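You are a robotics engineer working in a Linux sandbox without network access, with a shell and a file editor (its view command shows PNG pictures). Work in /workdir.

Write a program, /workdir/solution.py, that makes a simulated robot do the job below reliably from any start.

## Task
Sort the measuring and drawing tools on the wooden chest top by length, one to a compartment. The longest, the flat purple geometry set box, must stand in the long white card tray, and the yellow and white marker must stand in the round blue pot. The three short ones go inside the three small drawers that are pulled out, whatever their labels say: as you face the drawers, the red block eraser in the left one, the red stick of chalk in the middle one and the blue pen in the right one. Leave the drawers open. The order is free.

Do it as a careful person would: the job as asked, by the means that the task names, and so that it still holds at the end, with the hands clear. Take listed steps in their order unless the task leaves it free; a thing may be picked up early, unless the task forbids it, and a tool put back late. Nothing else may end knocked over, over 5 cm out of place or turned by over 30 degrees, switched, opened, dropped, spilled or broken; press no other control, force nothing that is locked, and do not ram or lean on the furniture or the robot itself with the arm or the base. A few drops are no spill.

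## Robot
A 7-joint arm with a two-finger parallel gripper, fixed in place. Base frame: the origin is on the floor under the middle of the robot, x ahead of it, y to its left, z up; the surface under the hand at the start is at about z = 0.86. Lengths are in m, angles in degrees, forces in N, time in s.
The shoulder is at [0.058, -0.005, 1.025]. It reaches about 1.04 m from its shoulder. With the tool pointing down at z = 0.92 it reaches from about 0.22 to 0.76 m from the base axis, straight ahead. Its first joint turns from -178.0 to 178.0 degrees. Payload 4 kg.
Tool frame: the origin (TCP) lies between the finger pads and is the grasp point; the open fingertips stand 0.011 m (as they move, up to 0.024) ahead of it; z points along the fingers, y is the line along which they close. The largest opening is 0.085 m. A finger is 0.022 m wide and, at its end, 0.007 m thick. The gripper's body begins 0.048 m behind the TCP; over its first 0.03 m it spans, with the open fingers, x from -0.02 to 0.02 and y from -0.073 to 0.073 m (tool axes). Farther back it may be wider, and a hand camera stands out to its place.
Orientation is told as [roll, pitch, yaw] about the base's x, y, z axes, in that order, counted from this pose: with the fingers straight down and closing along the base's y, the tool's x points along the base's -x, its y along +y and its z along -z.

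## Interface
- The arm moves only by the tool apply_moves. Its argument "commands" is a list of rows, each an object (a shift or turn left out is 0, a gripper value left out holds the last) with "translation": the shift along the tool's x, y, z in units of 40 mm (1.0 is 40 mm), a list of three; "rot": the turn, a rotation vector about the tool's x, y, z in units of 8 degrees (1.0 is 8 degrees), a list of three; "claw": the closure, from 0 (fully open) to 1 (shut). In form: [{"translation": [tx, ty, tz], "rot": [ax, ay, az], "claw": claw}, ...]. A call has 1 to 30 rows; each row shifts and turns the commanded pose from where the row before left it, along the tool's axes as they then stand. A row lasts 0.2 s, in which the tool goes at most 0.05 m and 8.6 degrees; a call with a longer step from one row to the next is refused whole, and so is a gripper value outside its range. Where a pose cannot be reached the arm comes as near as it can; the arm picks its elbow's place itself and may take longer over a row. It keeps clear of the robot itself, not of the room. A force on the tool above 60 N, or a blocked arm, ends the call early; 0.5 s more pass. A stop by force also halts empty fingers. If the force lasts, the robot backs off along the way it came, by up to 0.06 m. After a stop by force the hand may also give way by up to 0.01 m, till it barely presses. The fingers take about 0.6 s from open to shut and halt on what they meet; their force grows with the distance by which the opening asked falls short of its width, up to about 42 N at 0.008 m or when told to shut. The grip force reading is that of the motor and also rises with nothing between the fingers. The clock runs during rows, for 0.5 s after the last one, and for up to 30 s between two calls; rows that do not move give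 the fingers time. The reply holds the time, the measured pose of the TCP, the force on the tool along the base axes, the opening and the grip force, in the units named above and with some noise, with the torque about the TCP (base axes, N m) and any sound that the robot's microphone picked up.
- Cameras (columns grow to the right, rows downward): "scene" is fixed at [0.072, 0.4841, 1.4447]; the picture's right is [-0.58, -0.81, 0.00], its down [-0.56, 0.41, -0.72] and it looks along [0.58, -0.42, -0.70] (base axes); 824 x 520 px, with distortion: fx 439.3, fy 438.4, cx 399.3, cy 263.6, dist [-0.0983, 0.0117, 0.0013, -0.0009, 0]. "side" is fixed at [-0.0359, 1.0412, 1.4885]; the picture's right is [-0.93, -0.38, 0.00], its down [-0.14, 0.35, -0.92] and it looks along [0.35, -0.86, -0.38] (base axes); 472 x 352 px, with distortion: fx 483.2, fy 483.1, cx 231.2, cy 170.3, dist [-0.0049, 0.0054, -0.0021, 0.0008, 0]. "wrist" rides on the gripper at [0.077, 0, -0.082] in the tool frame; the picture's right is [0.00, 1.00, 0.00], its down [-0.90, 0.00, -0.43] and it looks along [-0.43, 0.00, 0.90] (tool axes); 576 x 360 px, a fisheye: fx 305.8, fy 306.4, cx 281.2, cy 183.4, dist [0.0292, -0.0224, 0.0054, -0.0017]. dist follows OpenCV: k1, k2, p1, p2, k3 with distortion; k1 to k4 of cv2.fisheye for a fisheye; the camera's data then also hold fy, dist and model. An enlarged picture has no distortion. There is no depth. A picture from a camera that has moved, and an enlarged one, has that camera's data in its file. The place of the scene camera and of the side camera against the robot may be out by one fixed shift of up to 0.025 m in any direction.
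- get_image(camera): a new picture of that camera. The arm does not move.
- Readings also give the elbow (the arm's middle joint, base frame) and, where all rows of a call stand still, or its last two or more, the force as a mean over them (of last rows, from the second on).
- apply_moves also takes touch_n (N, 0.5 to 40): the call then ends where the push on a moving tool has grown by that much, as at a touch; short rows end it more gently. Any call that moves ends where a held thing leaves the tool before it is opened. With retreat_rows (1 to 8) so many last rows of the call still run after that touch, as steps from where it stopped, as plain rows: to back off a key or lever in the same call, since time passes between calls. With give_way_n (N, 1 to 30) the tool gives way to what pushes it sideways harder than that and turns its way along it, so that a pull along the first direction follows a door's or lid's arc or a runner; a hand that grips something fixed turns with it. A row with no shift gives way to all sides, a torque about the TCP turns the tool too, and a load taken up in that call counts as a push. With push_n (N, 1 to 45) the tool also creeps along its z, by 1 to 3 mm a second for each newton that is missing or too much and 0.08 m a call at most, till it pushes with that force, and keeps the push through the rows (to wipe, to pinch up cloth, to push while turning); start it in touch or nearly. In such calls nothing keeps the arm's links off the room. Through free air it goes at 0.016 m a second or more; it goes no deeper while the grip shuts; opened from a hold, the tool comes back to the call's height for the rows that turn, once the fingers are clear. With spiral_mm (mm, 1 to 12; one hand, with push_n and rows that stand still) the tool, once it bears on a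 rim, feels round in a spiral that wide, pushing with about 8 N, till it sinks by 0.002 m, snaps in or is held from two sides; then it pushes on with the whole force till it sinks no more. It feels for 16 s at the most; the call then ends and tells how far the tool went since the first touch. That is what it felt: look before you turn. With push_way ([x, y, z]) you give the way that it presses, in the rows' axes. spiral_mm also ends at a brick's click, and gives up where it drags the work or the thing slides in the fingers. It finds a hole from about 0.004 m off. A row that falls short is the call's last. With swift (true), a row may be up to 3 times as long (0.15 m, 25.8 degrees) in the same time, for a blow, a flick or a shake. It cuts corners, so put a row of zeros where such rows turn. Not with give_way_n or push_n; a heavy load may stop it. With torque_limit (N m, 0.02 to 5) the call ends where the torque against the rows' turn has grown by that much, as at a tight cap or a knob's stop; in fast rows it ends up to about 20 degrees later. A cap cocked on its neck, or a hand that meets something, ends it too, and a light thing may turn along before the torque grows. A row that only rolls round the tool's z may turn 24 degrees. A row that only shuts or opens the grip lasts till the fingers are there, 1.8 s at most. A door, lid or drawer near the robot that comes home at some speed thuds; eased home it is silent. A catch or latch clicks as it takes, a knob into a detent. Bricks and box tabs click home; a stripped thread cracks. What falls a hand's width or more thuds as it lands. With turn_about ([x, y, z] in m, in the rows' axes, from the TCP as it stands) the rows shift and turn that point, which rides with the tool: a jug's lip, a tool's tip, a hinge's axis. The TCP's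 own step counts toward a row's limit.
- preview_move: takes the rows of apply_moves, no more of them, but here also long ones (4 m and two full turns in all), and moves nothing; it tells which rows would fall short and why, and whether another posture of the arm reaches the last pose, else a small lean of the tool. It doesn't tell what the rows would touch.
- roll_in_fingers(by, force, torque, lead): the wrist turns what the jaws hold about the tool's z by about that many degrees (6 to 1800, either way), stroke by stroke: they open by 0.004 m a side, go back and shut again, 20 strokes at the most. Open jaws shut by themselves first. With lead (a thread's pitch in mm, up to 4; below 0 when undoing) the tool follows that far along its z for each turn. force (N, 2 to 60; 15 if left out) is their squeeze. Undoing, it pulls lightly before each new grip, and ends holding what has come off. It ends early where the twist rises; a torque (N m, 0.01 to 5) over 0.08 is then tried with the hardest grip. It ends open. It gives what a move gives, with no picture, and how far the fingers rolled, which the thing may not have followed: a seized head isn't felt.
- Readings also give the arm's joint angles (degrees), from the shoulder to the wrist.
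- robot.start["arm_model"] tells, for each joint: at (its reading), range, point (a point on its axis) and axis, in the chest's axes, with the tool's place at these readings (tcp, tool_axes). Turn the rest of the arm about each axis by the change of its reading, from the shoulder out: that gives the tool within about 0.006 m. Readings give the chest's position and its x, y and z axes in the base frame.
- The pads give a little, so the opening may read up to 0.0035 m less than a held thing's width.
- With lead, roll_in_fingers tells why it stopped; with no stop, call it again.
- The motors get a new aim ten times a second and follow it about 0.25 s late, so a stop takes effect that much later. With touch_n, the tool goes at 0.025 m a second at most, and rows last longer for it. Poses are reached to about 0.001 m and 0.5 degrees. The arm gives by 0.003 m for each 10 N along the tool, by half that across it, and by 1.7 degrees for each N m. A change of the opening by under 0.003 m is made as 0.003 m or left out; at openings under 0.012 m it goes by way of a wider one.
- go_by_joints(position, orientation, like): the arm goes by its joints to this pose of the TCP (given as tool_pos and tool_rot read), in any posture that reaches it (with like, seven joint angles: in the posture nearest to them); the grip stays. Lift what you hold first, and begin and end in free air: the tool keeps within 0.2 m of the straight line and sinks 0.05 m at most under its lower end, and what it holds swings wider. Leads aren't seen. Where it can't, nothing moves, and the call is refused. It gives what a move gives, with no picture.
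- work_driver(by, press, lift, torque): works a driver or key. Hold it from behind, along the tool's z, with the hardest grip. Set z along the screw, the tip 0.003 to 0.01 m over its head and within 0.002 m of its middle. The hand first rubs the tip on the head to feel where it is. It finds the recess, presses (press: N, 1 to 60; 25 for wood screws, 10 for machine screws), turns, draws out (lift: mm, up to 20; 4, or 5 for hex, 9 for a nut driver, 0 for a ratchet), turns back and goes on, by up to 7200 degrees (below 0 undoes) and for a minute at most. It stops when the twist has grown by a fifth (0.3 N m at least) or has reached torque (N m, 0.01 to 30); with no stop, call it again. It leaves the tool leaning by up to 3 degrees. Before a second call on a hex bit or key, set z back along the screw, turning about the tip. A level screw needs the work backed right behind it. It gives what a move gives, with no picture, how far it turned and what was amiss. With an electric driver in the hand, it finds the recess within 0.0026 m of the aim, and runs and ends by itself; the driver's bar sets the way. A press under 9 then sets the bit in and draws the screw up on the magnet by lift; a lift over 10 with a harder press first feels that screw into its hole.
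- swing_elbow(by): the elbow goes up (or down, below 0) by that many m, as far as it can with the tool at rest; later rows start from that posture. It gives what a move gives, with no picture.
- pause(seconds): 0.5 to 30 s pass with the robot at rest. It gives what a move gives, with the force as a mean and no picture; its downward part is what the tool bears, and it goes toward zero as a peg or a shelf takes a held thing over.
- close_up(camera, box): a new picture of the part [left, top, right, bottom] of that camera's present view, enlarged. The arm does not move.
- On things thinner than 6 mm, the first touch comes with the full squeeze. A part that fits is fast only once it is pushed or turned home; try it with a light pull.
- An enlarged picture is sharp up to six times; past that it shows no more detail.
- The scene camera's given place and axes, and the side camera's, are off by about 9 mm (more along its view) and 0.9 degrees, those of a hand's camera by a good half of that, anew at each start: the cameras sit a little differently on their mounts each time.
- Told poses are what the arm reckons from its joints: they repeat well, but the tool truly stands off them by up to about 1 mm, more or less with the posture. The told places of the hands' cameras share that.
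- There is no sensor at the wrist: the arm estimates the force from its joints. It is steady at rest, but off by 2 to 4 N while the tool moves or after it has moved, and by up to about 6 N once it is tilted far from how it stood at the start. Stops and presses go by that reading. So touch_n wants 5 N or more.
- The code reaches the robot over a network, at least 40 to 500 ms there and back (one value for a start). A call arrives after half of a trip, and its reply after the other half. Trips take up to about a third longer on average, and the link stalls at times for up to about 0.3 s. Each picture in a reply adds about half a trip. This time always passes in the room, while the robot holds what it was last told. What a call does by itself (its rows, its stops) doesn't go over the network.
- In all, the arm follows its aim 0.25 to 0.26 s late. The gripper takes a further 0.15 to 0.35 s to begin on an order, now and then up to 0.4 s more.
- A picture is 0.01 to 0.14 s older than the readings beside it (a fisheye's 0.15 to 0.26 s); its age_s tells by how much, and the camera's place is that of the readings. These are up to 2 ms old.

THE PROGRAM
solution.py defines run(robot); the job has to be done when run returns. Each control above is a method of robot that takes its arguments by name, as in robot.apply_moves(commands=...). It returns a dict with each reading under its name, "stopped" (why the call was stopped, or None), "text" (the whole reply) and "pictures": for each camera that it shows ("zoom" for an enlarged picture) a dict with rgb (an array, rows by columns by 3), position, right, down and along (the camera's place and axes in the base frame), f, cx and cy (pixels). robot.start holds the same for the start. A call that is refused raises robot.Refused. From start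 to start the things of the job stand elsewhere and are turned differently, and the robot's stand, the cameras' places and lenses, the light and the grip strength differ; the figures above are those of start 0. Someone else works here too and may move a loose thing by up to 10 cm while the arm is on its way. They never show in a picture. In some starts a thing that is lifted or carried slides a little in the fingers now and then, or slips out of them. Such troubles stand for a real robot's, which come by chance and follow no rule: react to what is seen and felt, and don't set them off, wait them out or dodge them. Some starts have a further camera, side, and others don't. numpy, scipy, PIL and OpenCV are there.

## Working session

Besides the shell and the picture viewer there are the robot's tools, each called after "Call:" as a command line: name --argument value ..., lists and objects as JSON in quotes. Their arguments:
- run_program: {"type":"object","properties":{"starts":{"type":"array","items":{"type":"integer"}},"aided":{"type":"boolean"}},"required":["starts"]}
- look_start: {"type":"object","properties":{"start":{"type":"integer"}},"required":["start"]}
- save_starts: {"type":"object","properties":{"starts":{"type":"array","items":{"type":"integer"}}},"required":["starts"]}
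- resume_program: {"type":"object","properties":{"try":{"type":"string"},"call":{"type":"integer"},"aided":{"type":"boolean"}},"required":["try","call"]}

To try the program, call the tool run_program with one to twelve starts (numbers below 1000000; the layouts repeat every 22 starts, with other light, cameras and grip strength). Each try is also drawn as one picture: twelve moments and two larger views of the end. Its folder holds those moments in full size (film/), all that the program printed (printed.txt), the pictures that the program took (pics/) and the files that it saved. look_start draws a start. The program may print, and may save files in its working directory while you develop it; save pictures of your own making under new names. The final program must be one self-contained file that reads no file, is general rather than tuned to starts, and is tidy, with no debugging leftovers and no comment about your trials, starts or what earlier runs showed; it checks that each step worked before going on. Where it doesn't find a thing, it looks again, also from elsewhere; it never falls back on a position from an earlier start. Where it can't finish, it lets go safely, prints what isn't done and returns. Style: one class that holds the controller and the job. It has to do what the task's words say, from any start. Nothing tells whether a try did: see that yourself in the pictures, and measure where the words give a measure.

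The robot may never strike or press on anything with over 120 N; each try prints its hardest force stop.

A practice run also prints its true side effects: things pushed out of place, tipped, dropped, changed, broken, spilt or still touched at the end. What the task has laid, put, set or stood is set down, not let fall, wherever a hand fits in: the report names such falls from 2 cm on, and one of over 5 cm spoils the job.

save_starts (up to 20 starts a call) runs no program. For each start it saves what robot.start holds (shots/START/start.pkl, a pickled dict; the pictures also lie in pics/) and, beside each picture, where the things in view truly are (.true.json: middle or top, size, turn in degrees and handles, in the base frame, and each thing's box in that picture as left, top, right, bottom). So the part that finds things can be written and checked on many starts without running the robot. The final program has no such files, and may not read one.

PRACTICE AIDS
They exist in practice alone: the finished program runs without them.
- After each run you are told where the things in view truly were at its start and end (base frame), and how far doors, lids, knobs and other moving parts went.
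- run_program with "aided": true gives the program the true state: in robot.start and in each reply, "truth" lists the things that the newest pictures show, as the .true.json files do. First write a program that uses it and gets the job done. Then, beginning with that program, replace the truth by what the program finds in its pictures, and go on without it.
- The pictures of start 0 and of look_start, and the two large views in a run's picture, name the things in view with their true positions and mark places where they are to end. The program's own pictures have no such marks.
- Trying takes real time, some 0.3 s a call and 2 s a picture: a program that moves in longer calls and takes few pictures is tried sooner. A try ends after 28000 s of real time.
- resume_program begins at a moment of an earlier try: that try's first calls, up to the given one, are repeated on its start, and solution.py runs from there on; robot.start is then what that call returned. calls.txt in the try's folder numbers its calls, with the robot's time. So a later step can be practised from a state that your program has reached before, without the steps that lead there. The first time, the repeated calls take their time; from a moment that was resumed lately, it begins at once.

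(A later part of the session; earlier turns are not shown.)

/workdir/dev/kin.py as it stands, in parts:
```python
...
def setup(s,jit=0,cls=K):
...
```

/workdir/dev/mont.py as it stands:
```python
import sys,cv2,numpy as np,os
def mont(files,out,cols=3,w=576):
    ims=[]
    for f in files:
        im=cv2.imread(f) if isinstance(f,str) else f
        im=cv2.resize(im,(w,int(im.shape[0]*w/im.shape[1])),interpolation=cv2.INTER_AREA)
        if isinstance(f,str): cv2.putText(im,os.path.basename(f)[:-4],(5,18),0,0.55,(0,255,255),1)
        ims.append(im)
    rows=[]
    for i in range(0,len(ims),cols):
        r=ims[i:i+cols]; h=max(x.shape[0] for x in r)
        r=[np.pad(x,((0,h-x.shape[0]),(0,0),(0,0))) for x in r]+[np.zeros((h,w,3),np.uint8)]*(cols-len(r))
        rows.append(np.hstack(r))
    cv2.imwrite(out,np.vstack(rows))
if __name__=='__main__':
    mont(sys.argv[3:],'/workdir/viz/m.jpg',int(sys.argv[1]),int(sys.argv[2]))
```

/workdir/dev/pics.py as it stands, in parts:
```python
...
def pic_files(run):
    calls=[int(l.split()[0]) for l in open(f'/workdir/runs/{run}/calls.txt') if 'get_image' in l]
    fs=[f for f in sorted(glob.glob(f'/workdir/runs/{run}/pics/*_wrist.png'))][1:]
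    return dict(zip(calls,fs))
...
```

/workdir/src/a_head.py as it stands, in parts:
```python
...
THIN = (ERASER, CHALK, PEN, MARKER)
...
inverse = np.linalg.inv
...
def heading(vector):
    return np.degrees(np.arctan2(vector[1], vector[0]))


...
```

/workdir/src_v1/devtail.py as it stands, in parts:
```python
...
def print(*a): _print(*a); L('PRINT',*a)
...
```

```bash
cd /workdir && cat src/d_look.py
```

```text
    # ------------------------------------------------------------ looking

    def look(self):
        """A view from the hand camera, less the fingers. Things that it misses become unsure."""
        self.read(self.robot.pause(seconds=0.5))
        self.check_grip()
        view = make_view(self.robot.get_image(camera="wrist")["pictures"]["wrist"], self.gains)
        view.pose = view.told @ self.mounting
        for *centre, radius in hand_balls(self.opening):
            if centre[2] > -0.08:
                view.valid &= ~stencil(view, transform(self.tool, centre + CORNERS * (2 * radius + 0.008)))
        if self.held:
            view.masks["wood"] &= ~stencil(view, transform(self.tool @ self.in_hand, hull_points(self.held)), 3)
        for name, pose in self.things.items():
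            if name != self.held and is_absent(name, view, pose):
                self.doubt(name)
        return view

    def doubt(self, name):
        """Notes that the thing has to be looked for, unless that has proved needless twice."""
        if self.stayed[name] < 2:
            self.unsure.add(name)

    def check_scene(self):
        if self.unsure:
            raise RuntimeError(f"the {min(self.unsure)} is not where it was")

    def look_plans(self, point, distance=0.36, yaws=(0, -40, 40, -80, 80, 140, -140), tilts=(0, 15, 30)):
        """Ways to look at a point of the chest's frame from these sides; the earlier ones are preferred."""
        for (rank, yaw), tilt, farther, aside in itertools.product(
                enumerate(yaws), tilts, (0, 0.06, 0.12), (-30, 30) if self.held else (0,)):
            camera = shift(*CAMERA_PLACE) @ turn("YX", (CAMERA_PITCH, aside))
            pose = (self.chest @ shift(*point) @ turn("ZY", (yaw, -tilt)) @ shift(z=distance + farther)
                    @ turn("z", 180) @ DOWN @ inverse(camera))
            if self.hand_room([pose], self.load()) > 0.025:
                yield SimpleNamespace(poses=[pose], cost=0.3 * rank + abs(tilt - tilts[0]) / 30 + 10 * farther)

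    def views_of(self, *targets):
        """A view for each set of look_plans' arguments, as far as the arm can take them."""
        views = []
        for target in targets:
            plan = self.choose(self.look_plans(*target), tries=6, limit=5.5)
            if plan:
                try:
                    self.travel(plan, "look")
                    views.append(self.look())
                except RuntimeError as trouble:
                    print(f"Skipping a look: {trouble}.")
        return views

    def survey(self, stagger=0.0):
        """Views of the whole top, from left to right."""
        ahead = inverse(self.chest)[1, 3] + stagger
        return self.views_of(*[((-0.2, ahead + y, 0), 0.38) for y in (0.32, 0.11, -0.1, -0.31, -0.52)])

    # ------------------------------------------------------------ finding things

    def find_chest(self):
        """Measures the drawer wall and the open drawers, and returns views of the top."""
        pictures = [self.robot.start["pictures"][camera] for camera in ("scene", "wrist")]
        seen = [make_view(picture, white_balance(picture["rgb"])) for picture in pictures]
        for stagger in (0.0, 0.06, -0.06):
            self.chest = rough_wall(seen)
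            self.unknown = [slab(self.chest, (-0.4, 0.3), (-1, 1), (0, 0.13)),
                            slab(self.chest, (-0.06, 0.3), (-1, 1), (0, 0.8))]
            walls = self.views_of(((0, stagger - 0.35, 0.1), 0.36, (-35,), (55, 40)),
                                  ((0, stagger, 0.15), 0.3, (0,), (55, 40)),
                                  ((0, stagger + 0.3, 0.1), 0.36, (35,), (55, 40)))
            tops = self.survey(stagger)
            seen = walls + tops or seen
            fit = fit_wall(seen, rough_wall(seen)) if walls else None
            chest = open_drawers(seen, fit[0]) if fit else None
            if chest is not None:
                self.chest, self.mounting, self.unknown = chest, fit[1], []
                return tops
        raise RuntimeError("the open drawers were not found")

    def on_top(self, points):
        """Whether points in the chest's frame lie over its free top or an open drawer."""
        x, y = points[..., 0], np.abs(points[..., 1])
        back = np.where((y < 1.5 * COLUMN) & (points[..., 2] < DRAWER_RIM - 0.02), DRAWER_BACK, -0.008)
        return (x > FRONT_EDGE - 0.01) & (x < back) & (y < TOP_HALF_LENGTH)

    def mark_tray(self, view):
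        """The tray is the grey that stands over the chest's top and is no drawer."""
        grey = view.masks["grey"] & view.valid
        x, y, _ = on_plane(view, pixels_of(grey), self.chest, 2, 0).T
        grey[grey] = (x > FRONT_EDGE + 0.005) & (x < -0.012) & (np.abs(y) < TOP_HALF_LENGTH - 0.01)
        drawers = CORNERS * (-DRAWER_FRONT + 0.01, 3 * COLUMN, DRAWER_RIM) + (DRAWER_FRONT / 2, 0, DRAWER_RIM / 2)
        grey &= ~stencil(view, transform(self.chest, drawers), 2)
        view.masks[TRAY] = ndimage.binary_opening(ndimage.binary_closing(grey, iterations=3), iterations=4)

    def resting_guesses(self, name, view):
        """Poses in which the thing could rest where the view shows its colour."""
        size = SIZE[name]
        for pixels in blobs(own_mask(name, view), 1500 if name in (BOX, TRAY, POT) else 80):
            for stance in (np.eye(4), turn("y", -90), turn("x", 90))[:3 if name in (BOX, ERASER) else 1]:
                height = -lowest(name, stance)
                points = on_plane(view, pixels, self.chest, 2, height)
                x, y, _ = points.mean(0)
                if name in THIN and x > DRAWER_FRONT and abs(y) < 1.5 * COLUMN:
                    points = on_plane(view, pixels, self.chest, 2, height + DRAWER_FLOOR)
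                middle = self.chest @ shift(*points.mean(0))
                if not self.on_top(points.mean(0)):
                    continue
                if name in THIN:
                    yaw = heading(np.linalg.eigh(np.cov(points[:, :2].T))[1][:, 1])
                    poses = [middle @ turn("z", yaw) @ shift(x) @ stance for x in np.linspace(-0.4, 0.4, 9) * size[0]]
                elif name in (BOX, TRAY):
                    offsets = np.linspace(-0.05, 0.05, 5 if name == TRAY else 3)
                    poses = [middle @ shift(x, y) @ turn("z", yaw) @ stance
                             for x in offsets for y in offsets for yaw in range(0, 180, 15)]
                else:
                    poses = [middle]
                shape = hull_points(name)
                yield max(poses, key=lambda pose: support(name, view, transform(pose, shape)))

    def agreement(self, name, view, pose):
        """The share of the thing's colour where it should show in the view; None if it is hidden."""
        spots = itertools.product(np.linspace(-0.36, 0.36, 11), (-0.25, 0, 0.25), (0,))
        points = transform(pose, np.array(list(spots)) * SIZE[name])
        rays = view.pose[:3, 3] - points
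        rays = (rays / norm(rays, axis=1, keepdims=True))[:, None] * np.arange(0.008, 0.2, 0.004)[:, None]
        shown = sample(view, view.valid, points) & (clearance(points[:, None] + rays, 0.002, self.walls((name,))) > 0)
        if shown.sum() < 6:
            return None
        return sample(view, share(own_mask(name, view), 3), points[shown]).astype(bool).mean()

    def borne_out(self, name, views, pose):
        """Whether the views show the thing in that pose (a tool: two of them) and none speaks against it."""
        near = [view for view in views if norm(view.pose[:3, 3] - pose[:3, 3]) < 0.56]
        shares = [part for part in (self.agreement(name, view, pose) for view in near) if part is not None]
        return (sum(part > 0.6 for part in shares) >= (2 if name in TOOLS else 1) and np.mean(shares) > 0.7
                and not any(is_absent(name, view, pose) or name == BOX and spills(name, view, pose) for view in near))

    def resting_poses(self, name, views):
        """Poses in which the thing seems to lie or stand level, the likeliest first."""
        shape, least, fits = hull_points(name), 0.35 if name == TRAY else 0.55, []
        for view in views:
            for pose in self.resting_guesses(name, view):
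                if likeness(name, view, transform(pose, shape)) > 0.15:
                    pose = fit_level(name, [view], pose)
                    good = [other for other in views if likeness(name, other, transform(pose, shape)) > least]
                    fits += [fit_level(name, good, pose)] if good else []
        return by_support(name, views, fits)

    def leaning_poses(self, name, views):
        """Poses of any slant that fit the views, the likeliest first."""
        shape = hull_points(name)

        def possible(pose):
            return (self.on_top(transform(inverse(self.chest), pose[:3, 3])) and 0 < pose[2, 3] - TOP_HEIGHT < 0.16
                    and max(likeness(name, view, transform(pose, shape)) for view in views) > 0.2)

        guesses = list(triangulate(name, views))
        if name == BOX:
            turns = Rotation.random(150, self.random).as_rotvec(degrees=True)
            guesses = [nudged(pose, np.r_[0, 0, 0, rotation]) for pose in guesses[:4] for rotation in turns]
        guesses = list(itertools.islice(filter(possible, by_support(name, views, guesses)), 6))
        if name in self.things and views:
            guesses.append(self.things[name])
        return by_support(name, views, filter(possible, (fit_freely(name, views, pose) for pose in guesses)))

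    def locate(self, name, views):
        """Notes the thing's likeliest pose in the views, and tells whether they bear it out."""
        if name == TRAY:
            for view in views:
                self.mark_tray(view)
        self.unsure.add(name)
        before = self.things.get(name, np.eye(4))
        taken = [solid(pose, SIZE[other]) for other, pose in self.things.items()
                 if other in THIN and COLOUR[other] == COLOUR[name] and other not in (*self.unsure, self.held)]
        for search in (self.resting_poses, self.leaning_poses)[:2 if name in TOOLS else 1]:
            for pose in search(name, views):
                if clearance(pose[None, :3, 3], 0.003, taken) < 0:
                    continue
                self.things.setdefault(name, pose)
                if self.borne_out(name, views, pose):
                    self.stayed[name] = self.stayed[name] + 1 if norm(pose[:3, 3] - before[:3, 3]) < 0.006 else 0
                    self.things[name] = barcode_down(views, pose) if name == BOX else pose
                    self.unsure.discard(name)
                    return True
        return False

    def look_round(self, name):
        """Looks from several sides where the thing should be; if it is not there, that place is forgotten."""
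        if name in self.things:
            x, y, z = transform(inverse(self.chest), self.things[name][:3, 3])
            point = (np.clip(x, FRONT_EDGE + 0.05, -0.06), y, min(z, 0.06))
            tilts = (12, 20, 28) if name in DRAWER_OF and x > DRAWER_FRONT else (28, 18, 38)
            views = self.views_of((point, 0.32, (60, 40, 80), tilts))
            for yaws in ((-60, -40, -80), (0, 20, -20), (150, -150, 110, -110)):
                views += self.views_of((point, 0.32, yaws, tilts))
                if self.locate(name, views):
                    return True
            if len(views) > 1:
                del self.things[name]
        return False

    def find(self, name):
        """Looks for the thing where it was last seen, and then all over the top."""
        if self.look_round(name):
            return
        for stagger in (0.0, 0.1):
            if self.locate(name, self.survey(stagger)) or self.look_round(name):
                return
        self.unsure.discard(name)
        raise RuntimeError(f"the {name} was not found")

    def clear_doubts(self, *needed):
        """Finds all things that are unsure, and those that are needed and were not seen yet."""
        for _ in SIZE:
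            for name in SIZE:
                if name in self.unsure or name in needed and name not in self.things:
                    self.find(name)
                    break

    def confirm(self, name):
        """Looks once more before the hand goes on, and returns the thing's pose as it shows from here."""
        view = self.look()
        pose = fit_level(name, [view], self.things[name], 40 if name == BOX else 2)
        offset, rotation = difference(self.things[name], pose)
        agreement = self.agreement(name, view, pose)
        fits = (agreement or 0) > 0.5 and norm(offset) < (0.02 if name == BOX else 0.012) and norm(rotation) < 10
        if not fits and agreement is not None:
            self.doubt(name)
        self.check_scene()
        return pose if fits else self.things[name]

    def box_slide(self, view):
        """Notes how the box now sits between the pads, and tells how far it has slid there."""
        pads, shape, before = shift(z=0.018), hull_points(BOX), self.in_hand

        def posed(values):
            slid = shift(*values[:3]) @ pads @ turn("y", values[3]) @ inverse(pads)
            return self.tool @ slid @ before

        view.masks[BOX] = view.masks[COLOUR[BOX]]
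        self.in_hand = inverse(self.tool) @ fit_pose(BOX, [view], posed, np.array([0.005, 0.001, 0.005, 5]), 10)
        return norm(transform(self.in_hand, shape) - transform(before, shape), axis=1).max()
```

```bash
cd /workdir && sed -n 1,130p runs/032_start306/calls.txt | cut -c1-150; cat dev/pics.py; cat dev/plain.py
```

```text
1 4.8 s go_by_joints
2 6.6 s go_by_joints
3 9.1 s go_by_joints
4 12.1 s go_by_joints
5 13.2 s pause
6 13.2 s get_image
7 15.9 s go_by_joints
8 17.0 s pause
9 17.1 s get_image
10 19.7 s go_by_joints
11 23.1 s go_by_joints
12 24.2 s pause
13 24.3 s get_image
14 28.5 s go_by_joints
15 30.6 s go_by_joints
16 32.9 s go_by_joints
17 35.2 s go_by_joints
18 36.3 s pause
19 36.4 s get_image
20 39.3 s go_by_joints
21 40.4 s pause
22 40.5 s get_image
23 42.8 s go_by_joints
24 43.9 s pause
25 44.0 s get_image
26 46.6 s go_by_joints
27 47.7 s pause
28 47.8 s get_image
29 50.4 s go_by_joints
30 51.5 s pause
31 51.6 s get_image
32 66.2 s go_by_joints
33 71.9 s go_by_joints
34 73.3 s apply_moves
35 74.4 s pause
36 74.5 s get_image
37 78.5 s apply_moves
38 80.5 s apply_moves
39 81.3 s apply_moves
40 82.4 s pause
41 82.5 s get_image
42 84.1 s apply_moves
43 86.5 s apply_moves
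44 88.8 s go_by_joints
45 89.9 s pause
46 90.0 s get_image
47 92.3 s apply_moves
48 94.8 s apply_moves
49 96.3 s apply_moves
50 100.0 s apply_moves
51 101.4 s apply_moves
52 104.1 s apply_moves
53 105.7 s apply_moves
54 110.3 s go_by_joints
55 112.8 s go_by_joints
56 114.7 s go_by_joints
57 116.8 s go_by_joints
58 117.9 s pause
59 118.0 s get_image
60 124.6 s go_by_joints
61 128.1 s go_by_joints
62 131.5 s go_by_joints
63 135.1 s go_by_joints
64 136.2 s pause
65 136.3 s get_image
66 143.7 s go_by_joints
67 146.2 s go_by_joints
68 149.1 s go_by_joints
69 152.2 s go_by_joints
70 153.6 s apply_moves
71 154.7 s pause
72 154.8 s get_image
73 158.7 s apply_moves
74 160.8 s apply_moves
75 161.6 s apply_moves
76 162.7 s pause
77 162.8 s get_image
78 166.9 s apply_moves
79 168.5 s apply_moves
80 173.9 s go_by_joints
81 176.4 s go_by_joints
82 179.1 s go_by_joints
83 181.3 s go_by_joints
84 183.6 s go_by_joints
85 187.0 s go_by_joints
86 188.1 s pause
87 188.2 s get_image
88 195.3 s go_by_joints
89 201.9 s go_by_joints
90 203.2 s pause
91 203.3 s get_image
92 210.4 s go_by_joints
93 214.0 s go_by_joints
94 217.7 s go_by_joints
95 221.3 s go_by_joints
96 222.5 s apply_moves
97 223.6 s pause
98 223.7 s get_image
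99 227.9 s apply_moves
100 230.0 s apply_moves
101 230.8 s apply_moves
102 231.9 s pause
103 232.0 s get_image
104 234.3 s apply_moves
105 236.1 s apply_moves
106 240.1 s apply_moves
107 241.7 s apply_moves
108 246.1 s go_by_joints
109 247.2 s pause
110 247.3 s get_image
111 252.3 s go_by_joints
112 254.9 s go_by_joints
113 259.4 s go_by_joints
114 261.9 s go_by_joints
115 264.3 s go_by_joints
116 265.4 s pause
117 265.5 s get_image
118 272.4 s go_by_joints
119 274.4 s go_by_joints
120 276.1 s go_by_joints
121 277.8 s go_by_joints
122 278.8 s pause
123 278.9 s get_image
124 281.4 s apply_moves
125 288.0 s apply_moves
126 288.8 s apply_moves
127 291.2 s apply_moves
128 292.8 s apply_moves
129 299.9 s go_by_joints
130 301.0 s pause
"""pictures of a plain run by call number: pics.py RUN COLS WIDTH call..."""
import sys,json,glob; sys.path.insert(0,'/workdir/dev')
from load import *
from mont import mont
def pic_files(run):
    calls=[int(l.split()[0]) for l in open(f'/workdir/runs/{run}/calls.txt') if 'get_image' in l]
    fs=[f for f in sorted(glob.glob(f'/workdir/runs/{run}/pics/*_wrist.png'))][1:]
    return dict(zip(calls,fs))
if __name__=='__main__':
    run=sys.argv[1]; F=pic_files(run); ims=[]; C=true_chest(int(run.split('start')[1]))
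    print(len(F),max(F))
    for n in map(int,sys.argv[4:]):
        j=json.load(open(F[n][:-3]+'json')); print(n,transform(inverse(C),j['position']).round(3),(np.array(j['along'])@C[:3,:3]).round(2))
        im=cv2.imread(F[n]); cv2.putText(im,str(n),(5,32),0,1,(0,255,255),2); ims.append(im)
    mont(ims,'/workdir/viz/m.jpg',int(sys.argv[2]),int(sys.argv[3]))
"""replays the pictures of a plain run"""
import sys,json; sys.path.insert(0,'/workdir/dev')
from load import *
from pics import pic_files
def picture(f):
    j=json.load(open(f[:-3]+'json')); j['rgb']=cv2.imread(f)[:,:,::-1].copy(); return j
def cam(p):
    T=shift(*p['position']); T[:3,:3]=np.column_stack([p['right'],p['down'],p['along']]); return T
class Plain:
    def __init__(s,run,nwall=3,ntop=5):
        s.run=run; s.k=int(run.split('start')[1]); st=dict(start(s.k%22)); s.F=pic_files(run); s.N=sorted(s.F)
        t0=shift(*st["tool_pos"])@turn("xyz",st["tool_rot"])@DOWN; s.off=inverse(cam(st['pictures']['wrist']))@t0
        st['pictures']={c:picture(f'/workdir/runs/{run}/pics/000_{c}.png') for c in ('scene','wrist')}
        s.S=S=Sorter(Fake(st)); V=[s.view(n) for n in s.N[:nwall+ntop]]; fit=fit_wall(V,rough_wall(V)); S.chest=open_drawers(V,fit[0]); S.mounting=fit[1]; s.tops=V[nwall:]
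        print('chest err',*[x.round(4) for x in difference(true_chest(s.k),S.chest)],'mount',*[x.round(4) for x in difference(np.eye(4),S.mounting)])
        s.T=truth(s.k%22)
        for m in SIZE: print(m,S.locate(m,s.tops),err(m,S.things.get(m),s.T),end=' | ')
        print()
    def view(s,n,opening=0.085):
        p=picture(s.F[n]); t=cam(p)@s.off; r=s.S.robot; r.pic={'pictures':{'wrist':p}}
        r.cur={**r.start,'tool_pos':t[:3,3],'tool_rot':roll_pitch_yaw(t@DOWN),'gripper_width':opening}; v=s.S.look(); v.n=n; return v
```

```bash
cd /workdir && python dev/pics.py 032_start306 3 1700 25 36 59 65 72 77 87 91 98 103 110 117
```

```text
115 681
25 [-0.203 -0.011  0.379] [ 0.  0. -1.]
36 [-0.295 -0.013  0.168] [ 0.6  -0.06 -0.79]
59 [-0.096  0.067  0.329] [ 0.1   0.18 -0.98]
65 [-0.096  0.182  0.329] [ 0.1  -0.18 -0.98]
72 [-0.234  0.025  0.152] [ 0.3  -0.65 -0.7 ]
77 [-0.224  0.004  0.077] [ 0.3  -0.65 -0.7 ]
87 [-0.249 -0.236  0.287] [ 0.24  0.41 -0.88]
91 [-0.222 -0.021  0.308] [ 0.15 -0.27 -0.95]
98 [-0.278  0.003  0.163] [ 0.63 -0.16 -0.76]
103 [-0.261 -0.001  0.085] [ 0.63 -0.16 -0.76]
110 [-0.225 -0.181  0.287] [ 0.23  0.4  -0.88]
117 [-0.226  0.078  0.287] [ 0.24 -0.41 -0.88]
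```

View /workdir/viz/m.jpg

```text
read_image /workdir/viz/m.jpg failed: ret.returncode=1, ret.stderr=b'convert: the picture is 5100x4248 pixels; each side may be at most 4096\n'
```

```bash
cd /workdir && python dev/pics.py 032_start306 3 576 25 36 59 65 72 77 87 91 98 103 110 117 >/dev/null
```

```text
(no output)
```

View /workdir/viz/m.jpg

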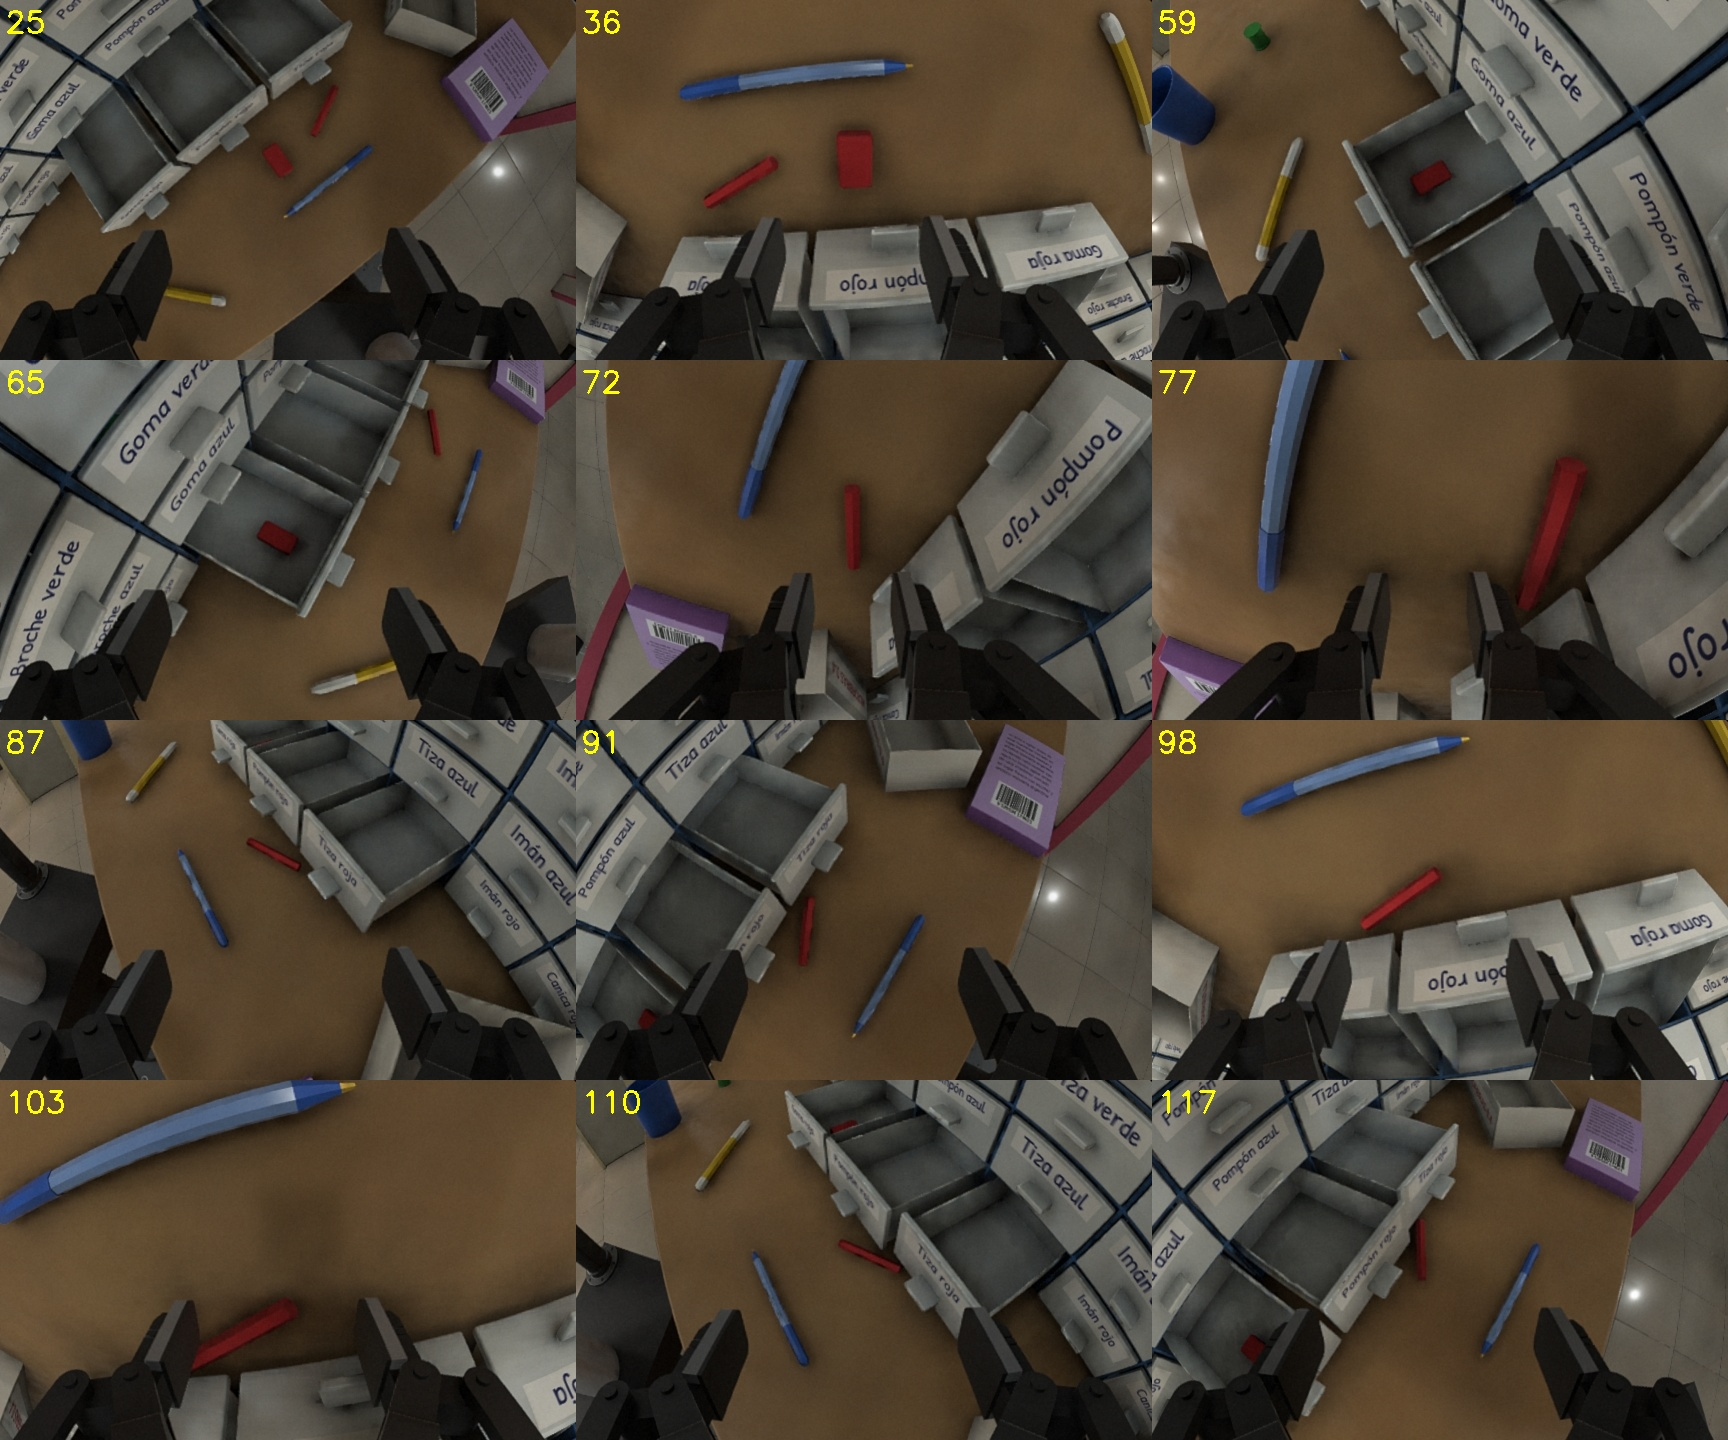

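```bash
cd /workdir && sed -n 130,215p runs/032_start306/calls.txt | awk '{printf "%s:%s ", $1, substr($4,1,5)}'; echo; python - <<'E'
import sys; sys.path.insert(0,'/workdir/dev')
from pics import *
F=pic_files('032_start306'); print(sorted(F)[:50])
E
```

```text
130:pause 131:get_i 132:go_by 133:go_by 134:pause 135:get_i 136:apply 137:go_by 138:go_by 139:go_by 140:go_by 141:pause 142:get_i 143:go_by 144:go_by 145:go_by 146:go_by 147:pause 148:get_i 149:apply 150:go_by 151:go_by 152:go_by 153:go_by 154:pause 155:get_i 156:go_by 157:go_by 158:go_by 159:go_by 160:pause 161:get_i 162:apply 163:go_by 164:go_by 165:go_by 166:go_by 167:pause 168:get_i 169:go_by 170:go_by 171:go_by 172:go_by 173:pause 174:get_i 175:apply 176:go_by 177:go_by 178:go_by 179:go_by 180:pause 181:get_i 182:go_by 183:go_by 184:go_by 185:go_by 186:pause 187:get_i 188:apply 189:go_by 190:go_by 191:go_by 192:go_by 193:pause 194:get_i 195:go_by 196:go_by 197:go_by 198:go_by 199:pause 200:get_i 201:go_by 202:go_by 203:apply 204:pause 205:get_i 206:apply 207:apply 208:apply 209:pause 210:get_i 211:apply 212:apply 213:go_by 214:go_by 215:pause 
[6, 9, 13, 19, 22, 25, 28, 31, 36, 41, 46, 59, 65, 72, 77, 87, 91, 98, 103, 110, 117, 123, 131, 135, 142, 148, 155, 161, 168, 174, 181, 187, 194, 200, 205, 210, 216, 229, 233, 240, 245, 258, 261, 269, 277, 285, 295, 301, 305, 308]
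```

```bash
cd /workdir && python dev/pics.py 032_start306 3 576 123 131 135 142 148 205
```

```text
115 681
123 [-0.263 -0.07   0.17 ] [ 0.65  0.41 -0.63]
131 [-0.147 -0.149  0.317] [ 0.1   0.18 -0.98]
135 [-0.146 -0.034  0.318] [ 0.1  -0.18 -0.98]
142 [-0.202 -0.212  0.287] [ 0.24  0.41 -0.88]
148 [-0.201  0.047  0.287] [ 0.23 -0.41 -0.88]
205 [-0.246 -0.233  0.123] [ 0.02  0.84 -0.54]
```

View /workdir/viz/m.jpg

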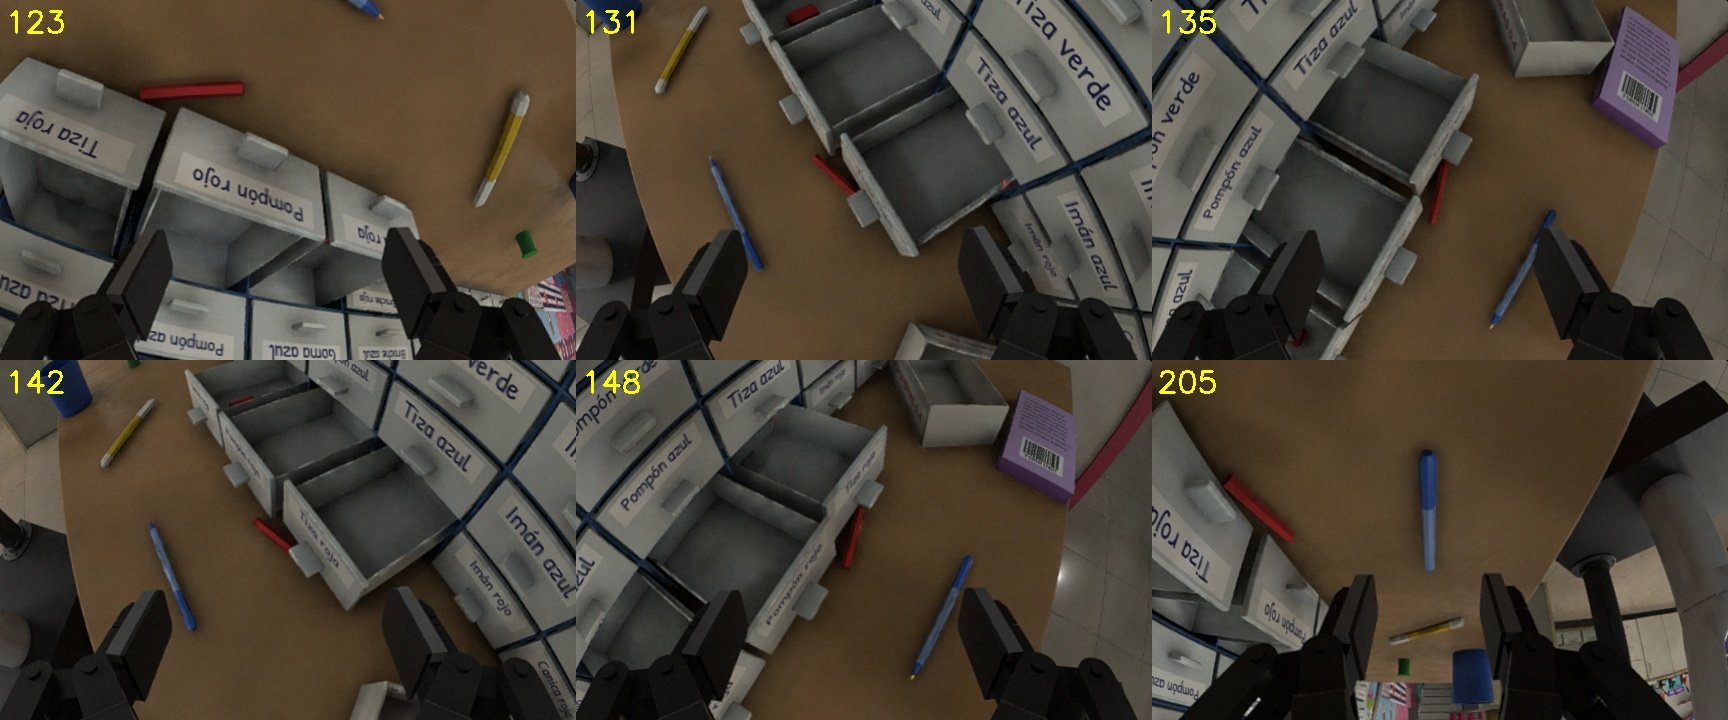

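```bash
cd /workdir && cat mk.sh final.sh src/devtail.py src/t6.py src/t7.py; cat dev/load.py; cat dev/kin.py; cp -r src src_v2
```

```text
cd /workdir/src; cat ?_*.py devtail.py $1 > ../solution.py; python3 -m py_compile ../solution.py
cd /workdir/src
{ cat a_head.py; echo; cat b_vision.py; echo; cat c_arm.py d_look.py e_job.py; printf '\n\ndef run(robot):\n    Sorter(robot).do_job()\n'; } > ../solution.py
python3 -m py_compile ../solution.py

import time,pickle
np.set_printoptions(precision=4,suppress=True,linewidth=200)
LOG=open('log.txt','w')
def L(*a): LOG.write(' '.join(map(str,a))+'\n'); LOG.flush()
_print=print
def print(*a): _print(*a); L('PRINT',*a)
class Spy:
    def __init__(s,r):
        s.r=r; s.start=r.start; s.Refused=r.Refused; s.n=0; s.f=open('rec.pkl','wb'); pickle.dump((0,'start',{},r.start),s.f); s.T={}; s.H={}; s.S=None; s.cpu=time.process_time()
    def truth(s,r):
        if 'tool_pos' in r: s.tool=shift(*r["tool_pos"]) @ turn("xyz", r["tool_rot"]) @ DOWN
        for t in r.get('truth') or []:
            if 'centre' not in t: continue
            n=t['name']; v=np.r_[t['centre'],t.get('yaw',0)/1000,t.get('tilt',0)/1000]
            if n in s.T and np.abs(v-s.T[n]).max()>0.0015:
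                L('      T',n,t['centre'],t.get('yaw'),t.get('tilt'),'z',t.get('foot_top_z'),'inhand',(transform(inverse(s.tool),t['centre'])*1000).round(1))
            s.T[n]=v
    def __getattr__(s,name):
        def call(**kw):
            s.n+=1; cpu=time.process_time()-s.cpu
            try: r=getattr(s.r,name)(**kw)
            except s.Refused as e: L('#',s.n,name,'REFUSED',e); pickle.dump((s.n,name,kw,{'refused':str(e)}),s.f); raise
            pickle.dump((s.n,name,kw,r),s.f); s.f.flush()
            if 't' in r:
                p=np.array(r['tool_pos']) if s.S is None or s.S.chest is None else transform(inverse(s.S.chest),r['tool_pos'])
                if name!='pause': L('#',s.n,name[:2],'t%.0f'%r['t'],'cpu%.0f'%cpu if cpu>2 else '',(p*1000).round(1),'w%.1f'%(1000*r['gripper_width']),r['gripper_force'],'F',np.round(r['ft_force']).astype(int),
                  (str(np.array(r['joint angles']).round().astype(int))+' dl%.0f'%np.abs(np.array(kw['like'])-r['joint angles']).max() if 'like' in kw else ''),(r['stopped'] or '')[:45],{k:v for k,v in r.items() if k not in s.start and 'joints allow' not in k and k!='truth' and k!='mean force' and 'stopped' not in k} or '')
            else: L('#',s.n,name)
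            s.truth(r); s.cpu=time.process_time()
            return r
        return call
NAMES={BOX:'geometry set',TRAY:'display tray',POT:'blue pen pot',PEN:'blue pen',CHALK:'red chalk',ERASER:'red eraser',MARKER:'marker',REEL:'green thread reel'}
class Dev(Sorter):
    def snap(s,tag):
        d={k:v for k,v in s.__dict__.items() if k!='robot'}; pickle.dump(d,open('state_%03d_%s.pkl'%(s.robot.n,tag),'wb'))
    def locate(s,name,views):
        s.snap('locate'); r=super().locate(name,views); p=s.things.get(name); t=s.robot.T.get(NAMES[name])
        L('@ locate',name,len(views),r,*(() if p is None else ((transform(inverse(s.chest),p[:3,3])*1000).round(),'rise %.0f'%np.degrees(np.arcsin(np.clip(p[2,0],-1,1))),'err',None if t is None else ((p[:3,3]-t[:3])*1000).round(1),'sorted' if name in TOOLS and s.is_sorted(name) else ''))); return r
    def box_slide(s,v):
        r=super().box_slide(v); t=s.robot.T.get(NAMES[s.held])
        L('@ hold',s.held,'%.0f'%(r*1000),(s.in_hand[:3,3]*1000).round(1),None if t is None else (transform(inverse(s.tool),t[:3])*1000).round(1)); return r
    def look(s):
        u=set(s.unsure); v=super().look()
        if s.unsure-u: L('@ ABSENT',s.unsure-u); s.snap('absent')
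        return v
    def pick(s,name): L('@ ===== pick',name); s.snap('pick'); super().pick(name)
    def put(s,paths,l): s.snap('put'); r=super().put(paths,l); L('@ put',r); return r
    def confirm(s,name):
        s.snap('confirm'); p=super().confirm(name); t=s.robot.T.get(NAMES[name]); o,r=difference(s.things[name],p)
        L('@ confirm',(o*1000).round(1),'%.1f'%norm(r),'err',None if t is None else ((p[:3,3]-t[:3])*1000).round(1)); return p
    def travel(s,plan,purpose):
        if plan and 'look' not in purpose: L('@ travel',purpose,'cost %.1f'%plan.cost)
        super().travel(plan,purpose)
def run(robot):
    robot=Spy(robot); robot.S=Dev(robot); robot.S.do_job()

class Drop(Dev):
    """practice only: lets go at a random moment of the first carry of each thing"""
    todo=None
    def pick(s,name):
        if s.todo is None: s.todo={n:(2 if n==BOX else 1) for n in TOOLS}; s.rng=np.random.default_rng(int(abs(s.model_joints.sum())*10))
        s.fuse=None; super().pick(name)
        if s.held and s.todo[name]: s.fuse=s.rng.uniform(0.3,4.3) if name in HOLDER_OF else s.rng.uniform(0.6,2.0)
    def drop(s):
        s.todo[s.held]-=1; s.fuse=None; L('@ FORCED DROP',s.held); w=s.opening; s.set_opening(w+0.012); s.read(s.robot.pause(seconds=0.5)); s.set_opening(w-0.02); s.check_grip()
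    def swing(s,goal,pose=None):
        if s.held and s.fuse is not None:
            if s.fuse<1: f=s.fuse; s.fuse=None; super().swing(s.joints+(goal-s.joints)*f); s.drop()
            else: s.fuse-=1
        super().swing(goal,pose)
    def glide(s,*poses,**k):
        if s.held and s.fuse is not None:
            o,r=difference(s.aim,poses[0]); f=min(s.fuse,1); s.fuse=None; super().glide(nudged(s.aim,np.r_[o,r]*f),**k); s.drop()
        super().glide(*poses,**k)
def run(robot):
    robot=Spy(robot); robot.S=Drop(robot); robot.S.do_job()

def run(robot):
    import base64
    st=STATE[min(STATE,key=lambda k:np.abs(np.array(k)-robot.start['joint angles']).max())]; d=pickle.loads(base64.b64decode(st[1]))
    robot=Spy(robot); s=robot.S=Dev.__new__(Dev); s.__dict__.update(d); s.robot=robot; robot.truth(robot.start); s.stayed=dict.fromkeys(SIZE,0); s.sort(st[0]); print(s.is_sorted(st[0]))
import sys,types,os
import numpy as np
np.set_printoptions(precision=4,suppress=True,linewidth=200)
SRC='/workdir/'+os.environ.get('SRC','src')
src=''.join(open(SRC+'/'+f).read() for f in sorted(os.listdir(SRC)) if f[1]=='_')
exec(compile(src,'sol','exec'))
from common import *
def true_chest(s):
    T={**truth(s%22)}; o,a=frame(T); return shift(*o,0.86)@turn('z',np.degrees(a))@shift(0.035)
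PAL={'wood':(40,90,140),'grey':(170,170,170),'red':(0,0,255),'yellow':(0,255,255),'green':(0,255,0),'blue':(255,80,0),'purple':(255,0,255)}
def labels(v):
    im=np.zeros(v.valid.shape+(3,),np.uint8)
    for k,c in PAL.items(): im[v.masks[k]]=c
    im[~v.valid]//=3
    return im
def bgr(v): return np.clip(v.rgb[:,:,::-1]*1.3,0,255).astype(np.uint8).copy()
def rec(run):
    f=open(f'/workdir/runs/{run}/rec.pkl','rb'); R=[]
    while True:
        try: R.append(pickle.load(f))
        except EOFError: return R
class Fake:
    Refused=ValueError
    def __init__(s,st): s.start=st; s.cur=st
    def pause(s,seconds): return s.cur
    def get_image(s,camera): return s.pic
def replay_views(run,which=None):
    R=rec(run); r=Fake(R[0][3]); S=Sorter(r); V=[]
    for n,name,kw,rep in R[1:]:
        if 't' in rep: r.cur=rep
        if name=='get_image' and kw['camera']=='wrist' and (which is None or which(n,len(V))):
            r.pic=rep; v=S.look(); v.tool=S.tool; v.n=n; v.opening=S.opening; v.truth=rep.get('truth'); V.append(v)
    return S,V
NAMES={BOX:'geometry set',TRAY:'display tray',POT:'blue pen pot',PEN:'blue pen',CHALK:'red chalk',ERASER:'red eraser',MARKER:'marker',REEL:'green thread reel'}
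def err(name,pose,T):
    t=T.get(NAMES[name])
    if pose is None: return 'NONE'
    if t is None: return '?'
    e=(pose[:3,3]-t['centre'])*1000; a=(heading(pose[:3,0])-t['yaw']-(0 if name==TRAY else 90)+90)%180-90
    return '%.1f,%.1f,%.1f'%tuple(e)+('' if name in (POT,REEL) else '/%.0f'%a)
import glob
_R={}
def restore(run,path):
    """Sorter in a snapshot's state, whose next look gives the next recorded picture"""
    if run not in _R: _R.clear(); _R[run]=rec(run)
    R=_R[run]; n0=int(os.path.basename(path).split('_')[1]); r=Fake(R[0][3]); S=Sorter(r); S.__dict__.update(pickle.load(open(path,'rb'))); S.T={}
    for n,name,kw,rep in R:
        if 't' in rep: r.cur=rep
        for t in rep.get('truth') or []: S.T[t['name']]=t
        if n>n0 and name=='get_image': r.pic=rep; S.n=n; break
    return S
def states(run,tag): return sorted(glob.glob(f'/workdir/runs/{run}/state_*_{tag}.pkl'))
def locates(run,name):
    """for each locate of the thing after the first: (Sorter before it, views, log line, truth)"""
    L=open(f'/workdir/runs/{run}/log.txt').read().split('\n'); pics=[]; last=0
    for l in L:
        if l.startswith('#'): last=int(l.split()[1])
        if 'get_image' in l: pics.append(last)
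        if l.startswith('@ locate '+name):
            k=int(l[len('@ locate '+name):].split()[0]); f=f'/workdir/runs/{run}/state_{last:03d}_locate.pkl'
            if not os.path.exists(f): continue
            S=restore(run,f); R=_R[run]; V=[]; u=set(S.unsure)
            for n in pics[len(pics)-k:]:
                S.robot.cur=R[n-1][3]; S.robot.pic=R[n][3]; v=S.look(); v.n=n; V.append(v)
            S.unsure=u; T={}
            for r in R[:last+1]:
                for t in r[3].get('truth') or []: T[t['name']]=t
            yield S,V,l,T
def crop(v,im,c,r):
    x,y=project(v,np.array(c)).astype(int); im=np.pad(im,((r,r),(r,r),(0,0))); return im[max(y,0):max(y,0)+2*r,max(x,0):max(x,0)+2*r]
def draw(v,im,name,p,col): cv2.polylines(im,[(outline(v,transform(p,hull_points(name)))*16).astype(np.int32)],True,col,1,cv2.LINE_AA,4)
"""kinematic dry run of the whole job with perfect perception: kin.py jitter starts..."""
import sys,time; sys.path.insert(0,'/workdir/dev')
import load
from load import *
class K(Sorter):
    def setj(s,j): s.joints=j.copy(); s.tool=s.forward(j[None])[0][0]
    def send(s,rows,**k):
        p=s.tool
        for r in rows:
            if 'claw' in r: s.opening=(1-r['claw'])*MAX_OPENING
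            else: p=nudged(p,np.r_[np.array(r['translation'])*ROW_SHIFT,np.array(r['rot'])*ROW_TURN]); s.setj(s.solve(s.joints[None],p,5)[0][0])
    def feel(s,pose,**k): s.glide(shift(z=0.014)@pose); return True
    def grips(s,name): s.opening=grip_width(name,s.in_hand); return True
    def swing(s,goal,pose=None):
        J=np.linspace(s.joints,goal,8); P=inverse(s.chest)@s.forward(J)[0]; s.top=max(s.top,P[:,2,3].max()); s.way+=np.abs(goal-s.joints).max()
        if s.held in HOLDER_OF: s.path.setdefault(s.held,[]).extend((P@s.in_hand)[:,:3,3])
        s.came_by=[s.joints,*s.came_by[:15]]; s.setj(goal); s.aim=s.tool
    def look(s): return 1
    def box_slide(s,v): return 0
    def confirm(s,name): return s.things[name]
    def locate(s,name,views):
        if len(views)>=2: s.unsure.discard(name)
        return len(views)>=2
    def let_go(s):
        n=s.held; super().let_go(); p=s.things[n]
        if abs(p[2,0])<0.5 and n!=BOX: s.things[n]=shift(p[0,3],p[1,3],0.86+SIZE[n][2]/2)@turn('z',heading(p[:3,0]))
    def lay_aside(s): MSG.append('aside '+s.held); return super().lay_aside()
    def find_chest(s): return s.survey()
def setup(s,jit=0,cls=K):
    S=cls(Fake(start(s%40))); S.chest=true_chest(s%40); T={**truth(s%40%22),**truth(s%40)}; S.top=S.way=0; S.path={}; rng=np.random.default_rng(s)
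    for m,k in NAMES.items():
        if k in T: S.things[m]=shift(*T[k]['centre'])@turn('z',T[k]['yaw']+(0 if m==TRAY else -90)); S.things[m][2,3]=0.86+SIZE[m][2]/2
    for m in (TOOLS if jit else ()):
        for _ in range(30):
            a=rng.uniform(0,6.3); p=shift(jit*np.cos(a),jit*np.sin(a))@S.things.get(m,np.eye(4)); c=(inverse(S.chest)@p)[:3,3]
            if S.hand_room([S.things.get(m,p),p],thing_balls(m,np.eye(4)),(m,))>0.005 and c[0]>FRONT_EDGE+0.02: S.things[m]=p; break
    return S
if __name__=='__main__':
  for s in map(int,sys.argv[2:]):
    MSG=[]; load.print=lambda m: MSG.append(m.replace('Skipping a look: there is no clear way to look there.','L').replace('Trying again: ','').replace('there is no clear ','no '))
    S=setup(s,float(sys.argv[1])); t=time.time(); load.ATTEMPTS=4; load.ROUNDS=1
    if not {*TOOLS,POT,TRAY}<=set(S.things): print(s,'incomplete'); continue
    S.do_job(); o=''
    for n,P in S.path.items(): P=np.array(P); o+=' %s risk%.0f z%.0f'%(n[:3],100*np.maximum(0,FRONT_EDGE+0.05+0.6*P[:,2]-P[:,0]).mean(),100*P[:,2].max())
    print(s,'%.0fs top%.2f way%.0f'%(time.time()-t,S.top,S.way),o,' '.join(f'{m}x{MSG.count(m)}' for m in dict.fromkeys(MSG)),flush=True)
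```

```bash
cd /workdir && cat dev/common.py | head -40; python - <<'E'
import sys; sys.path.insert(0,'/workdir/dev')
from kin import *
for s in range(22):
    S=setup(s); print(s,' '.join('%s(%.0f,%.0f,%.0f)'%(n[:3],*(1000*(inverse(S.chest)@S.things[n])[:2,3]),heading((inverse(S.chest)@S.things[n])[:3,0])) for n in THIN if n in S.things),'base y %.2f'%inverse(S.chest)[1,3])
E
```

```text
import json,pickle,glob,numpy as np
def truth(s):
    T={}
    for f in sorted(glob.glob(f'/workdir/shots/{s}/pics/*.true.json')):
        for t in json.load(open(f))['things']:
            T.setdefault(t['name'],t)
    return T
def start(s): return pickle.load(open(f'/workdir/shots/{s}/start.pkl','rb'))
def frame(T):
    d=T['red pompom drawer']; a=np.radians(d['yaw']+90)
    return np.array(d['top'][:2]),a
def tochest(T,p):
    o,a=frame(T); q=np.array(p[:2])-o
    return np.array([q@[np.cos(a),np.sin(a)],q@[-np.sin(a),np.cos(a)]])
0 era(-222,22,-108) cha(-197,-119,-27) pen(-299,-28,172) mar(-223,238,-170) base y 0.03
1 era(-259,86,50) cha(-178,-58,125) pen(-293,-42,-70) mar(-295,218,142) base y 0.08
2 era(-170,8,62) cha(-217,-110,96) pen(-309,-27,91) mar(-229,101,-158) base y 0.08
3 era(-172,-35,-38) cha(-218,-121,8) pen(-302,-88,-82) mar(-233,112,91) base y 0.08
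4 era(-167,49,-57) cha(-224,-76,73) pen(-319,-23,-87) mar(-249,314,-88) base y 0.08
5 era(-196,92,-103) cha(-229,-109,-91) pen(-277,34,-107) mar(-253,209,-104) base y 0.08
6 era(-215,76,26) cha(-198,-122,-34) pen(-278,-33,-76) mar(-282,356,62) base y 0.08
7 era(-222,25,-163) cha(-249,-114,-146) pen(-311,-68,-89) mar(-171,336,-168) base y 0.08
8 era(-208,-6,-177) cha(-246,-98,-112) pen(-313,-53,-63) mar(-289,323,81) base y 0.08
9 era(-190,77,86) cha(-241,-120,5) pen(-260,-10,-3) mar(-264,110,60) base y 0.08
10 era(-234,92,45) cha(-260,-98,43) pen(-297,-15,-161) mar(-209,195,35) base y 0.03
11 era(-175,27,168) cha(-217,-115,-102) pen(-310,-33,-114) mar(-247,122,-55) base y 0.08
12 era(-207,64,-132) cha(-236,-122,144) pen(-314,-84,-102) mar(-318,332,128) base y 0.03
13 era(-223,33,157) cha(-235,-87,-85) pen(-325,-18,-110) mar(-251,255,-105) base y 0.03
14 era(-192,-16,-20) cha(-162,-123,97) pen(-242,-63,99) mar(-295,187,2) base y 0.08
15 era(-217,-20,9) cha(-191,-121,171) pen(-326,-46,88) mar(-87,327,-113) base y 0.08
16 era(-164,69,83) cha(-187,-108,-99) pen(-271,34,-142) mar(-104,310,-78) base y 0.13
17 era(-201,39,56) cha(-179,-47,-85) pen(-325,-7,-70) mar(-343,173,91) base y 0.08
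18 era(-187,71,-116) cha(-186,-100,-5) pen(-270,-40,-20) mar(-271,167,84) base y 0.08
19 era(-186,71,174) cha(-218,-107,165) pen(-306,-6,-6) mar(-323,336,-109) base y 0.08
20 era(-182,-23,175) cha(-171,-107,-65) pen(-241,-55,89) mar(-225,195,-136) base y 0.08
21 era(-162,35,113) cha(-234,-124,107) pen(-279,-23,-0) mar(-345,223,94) base y 0.03
```

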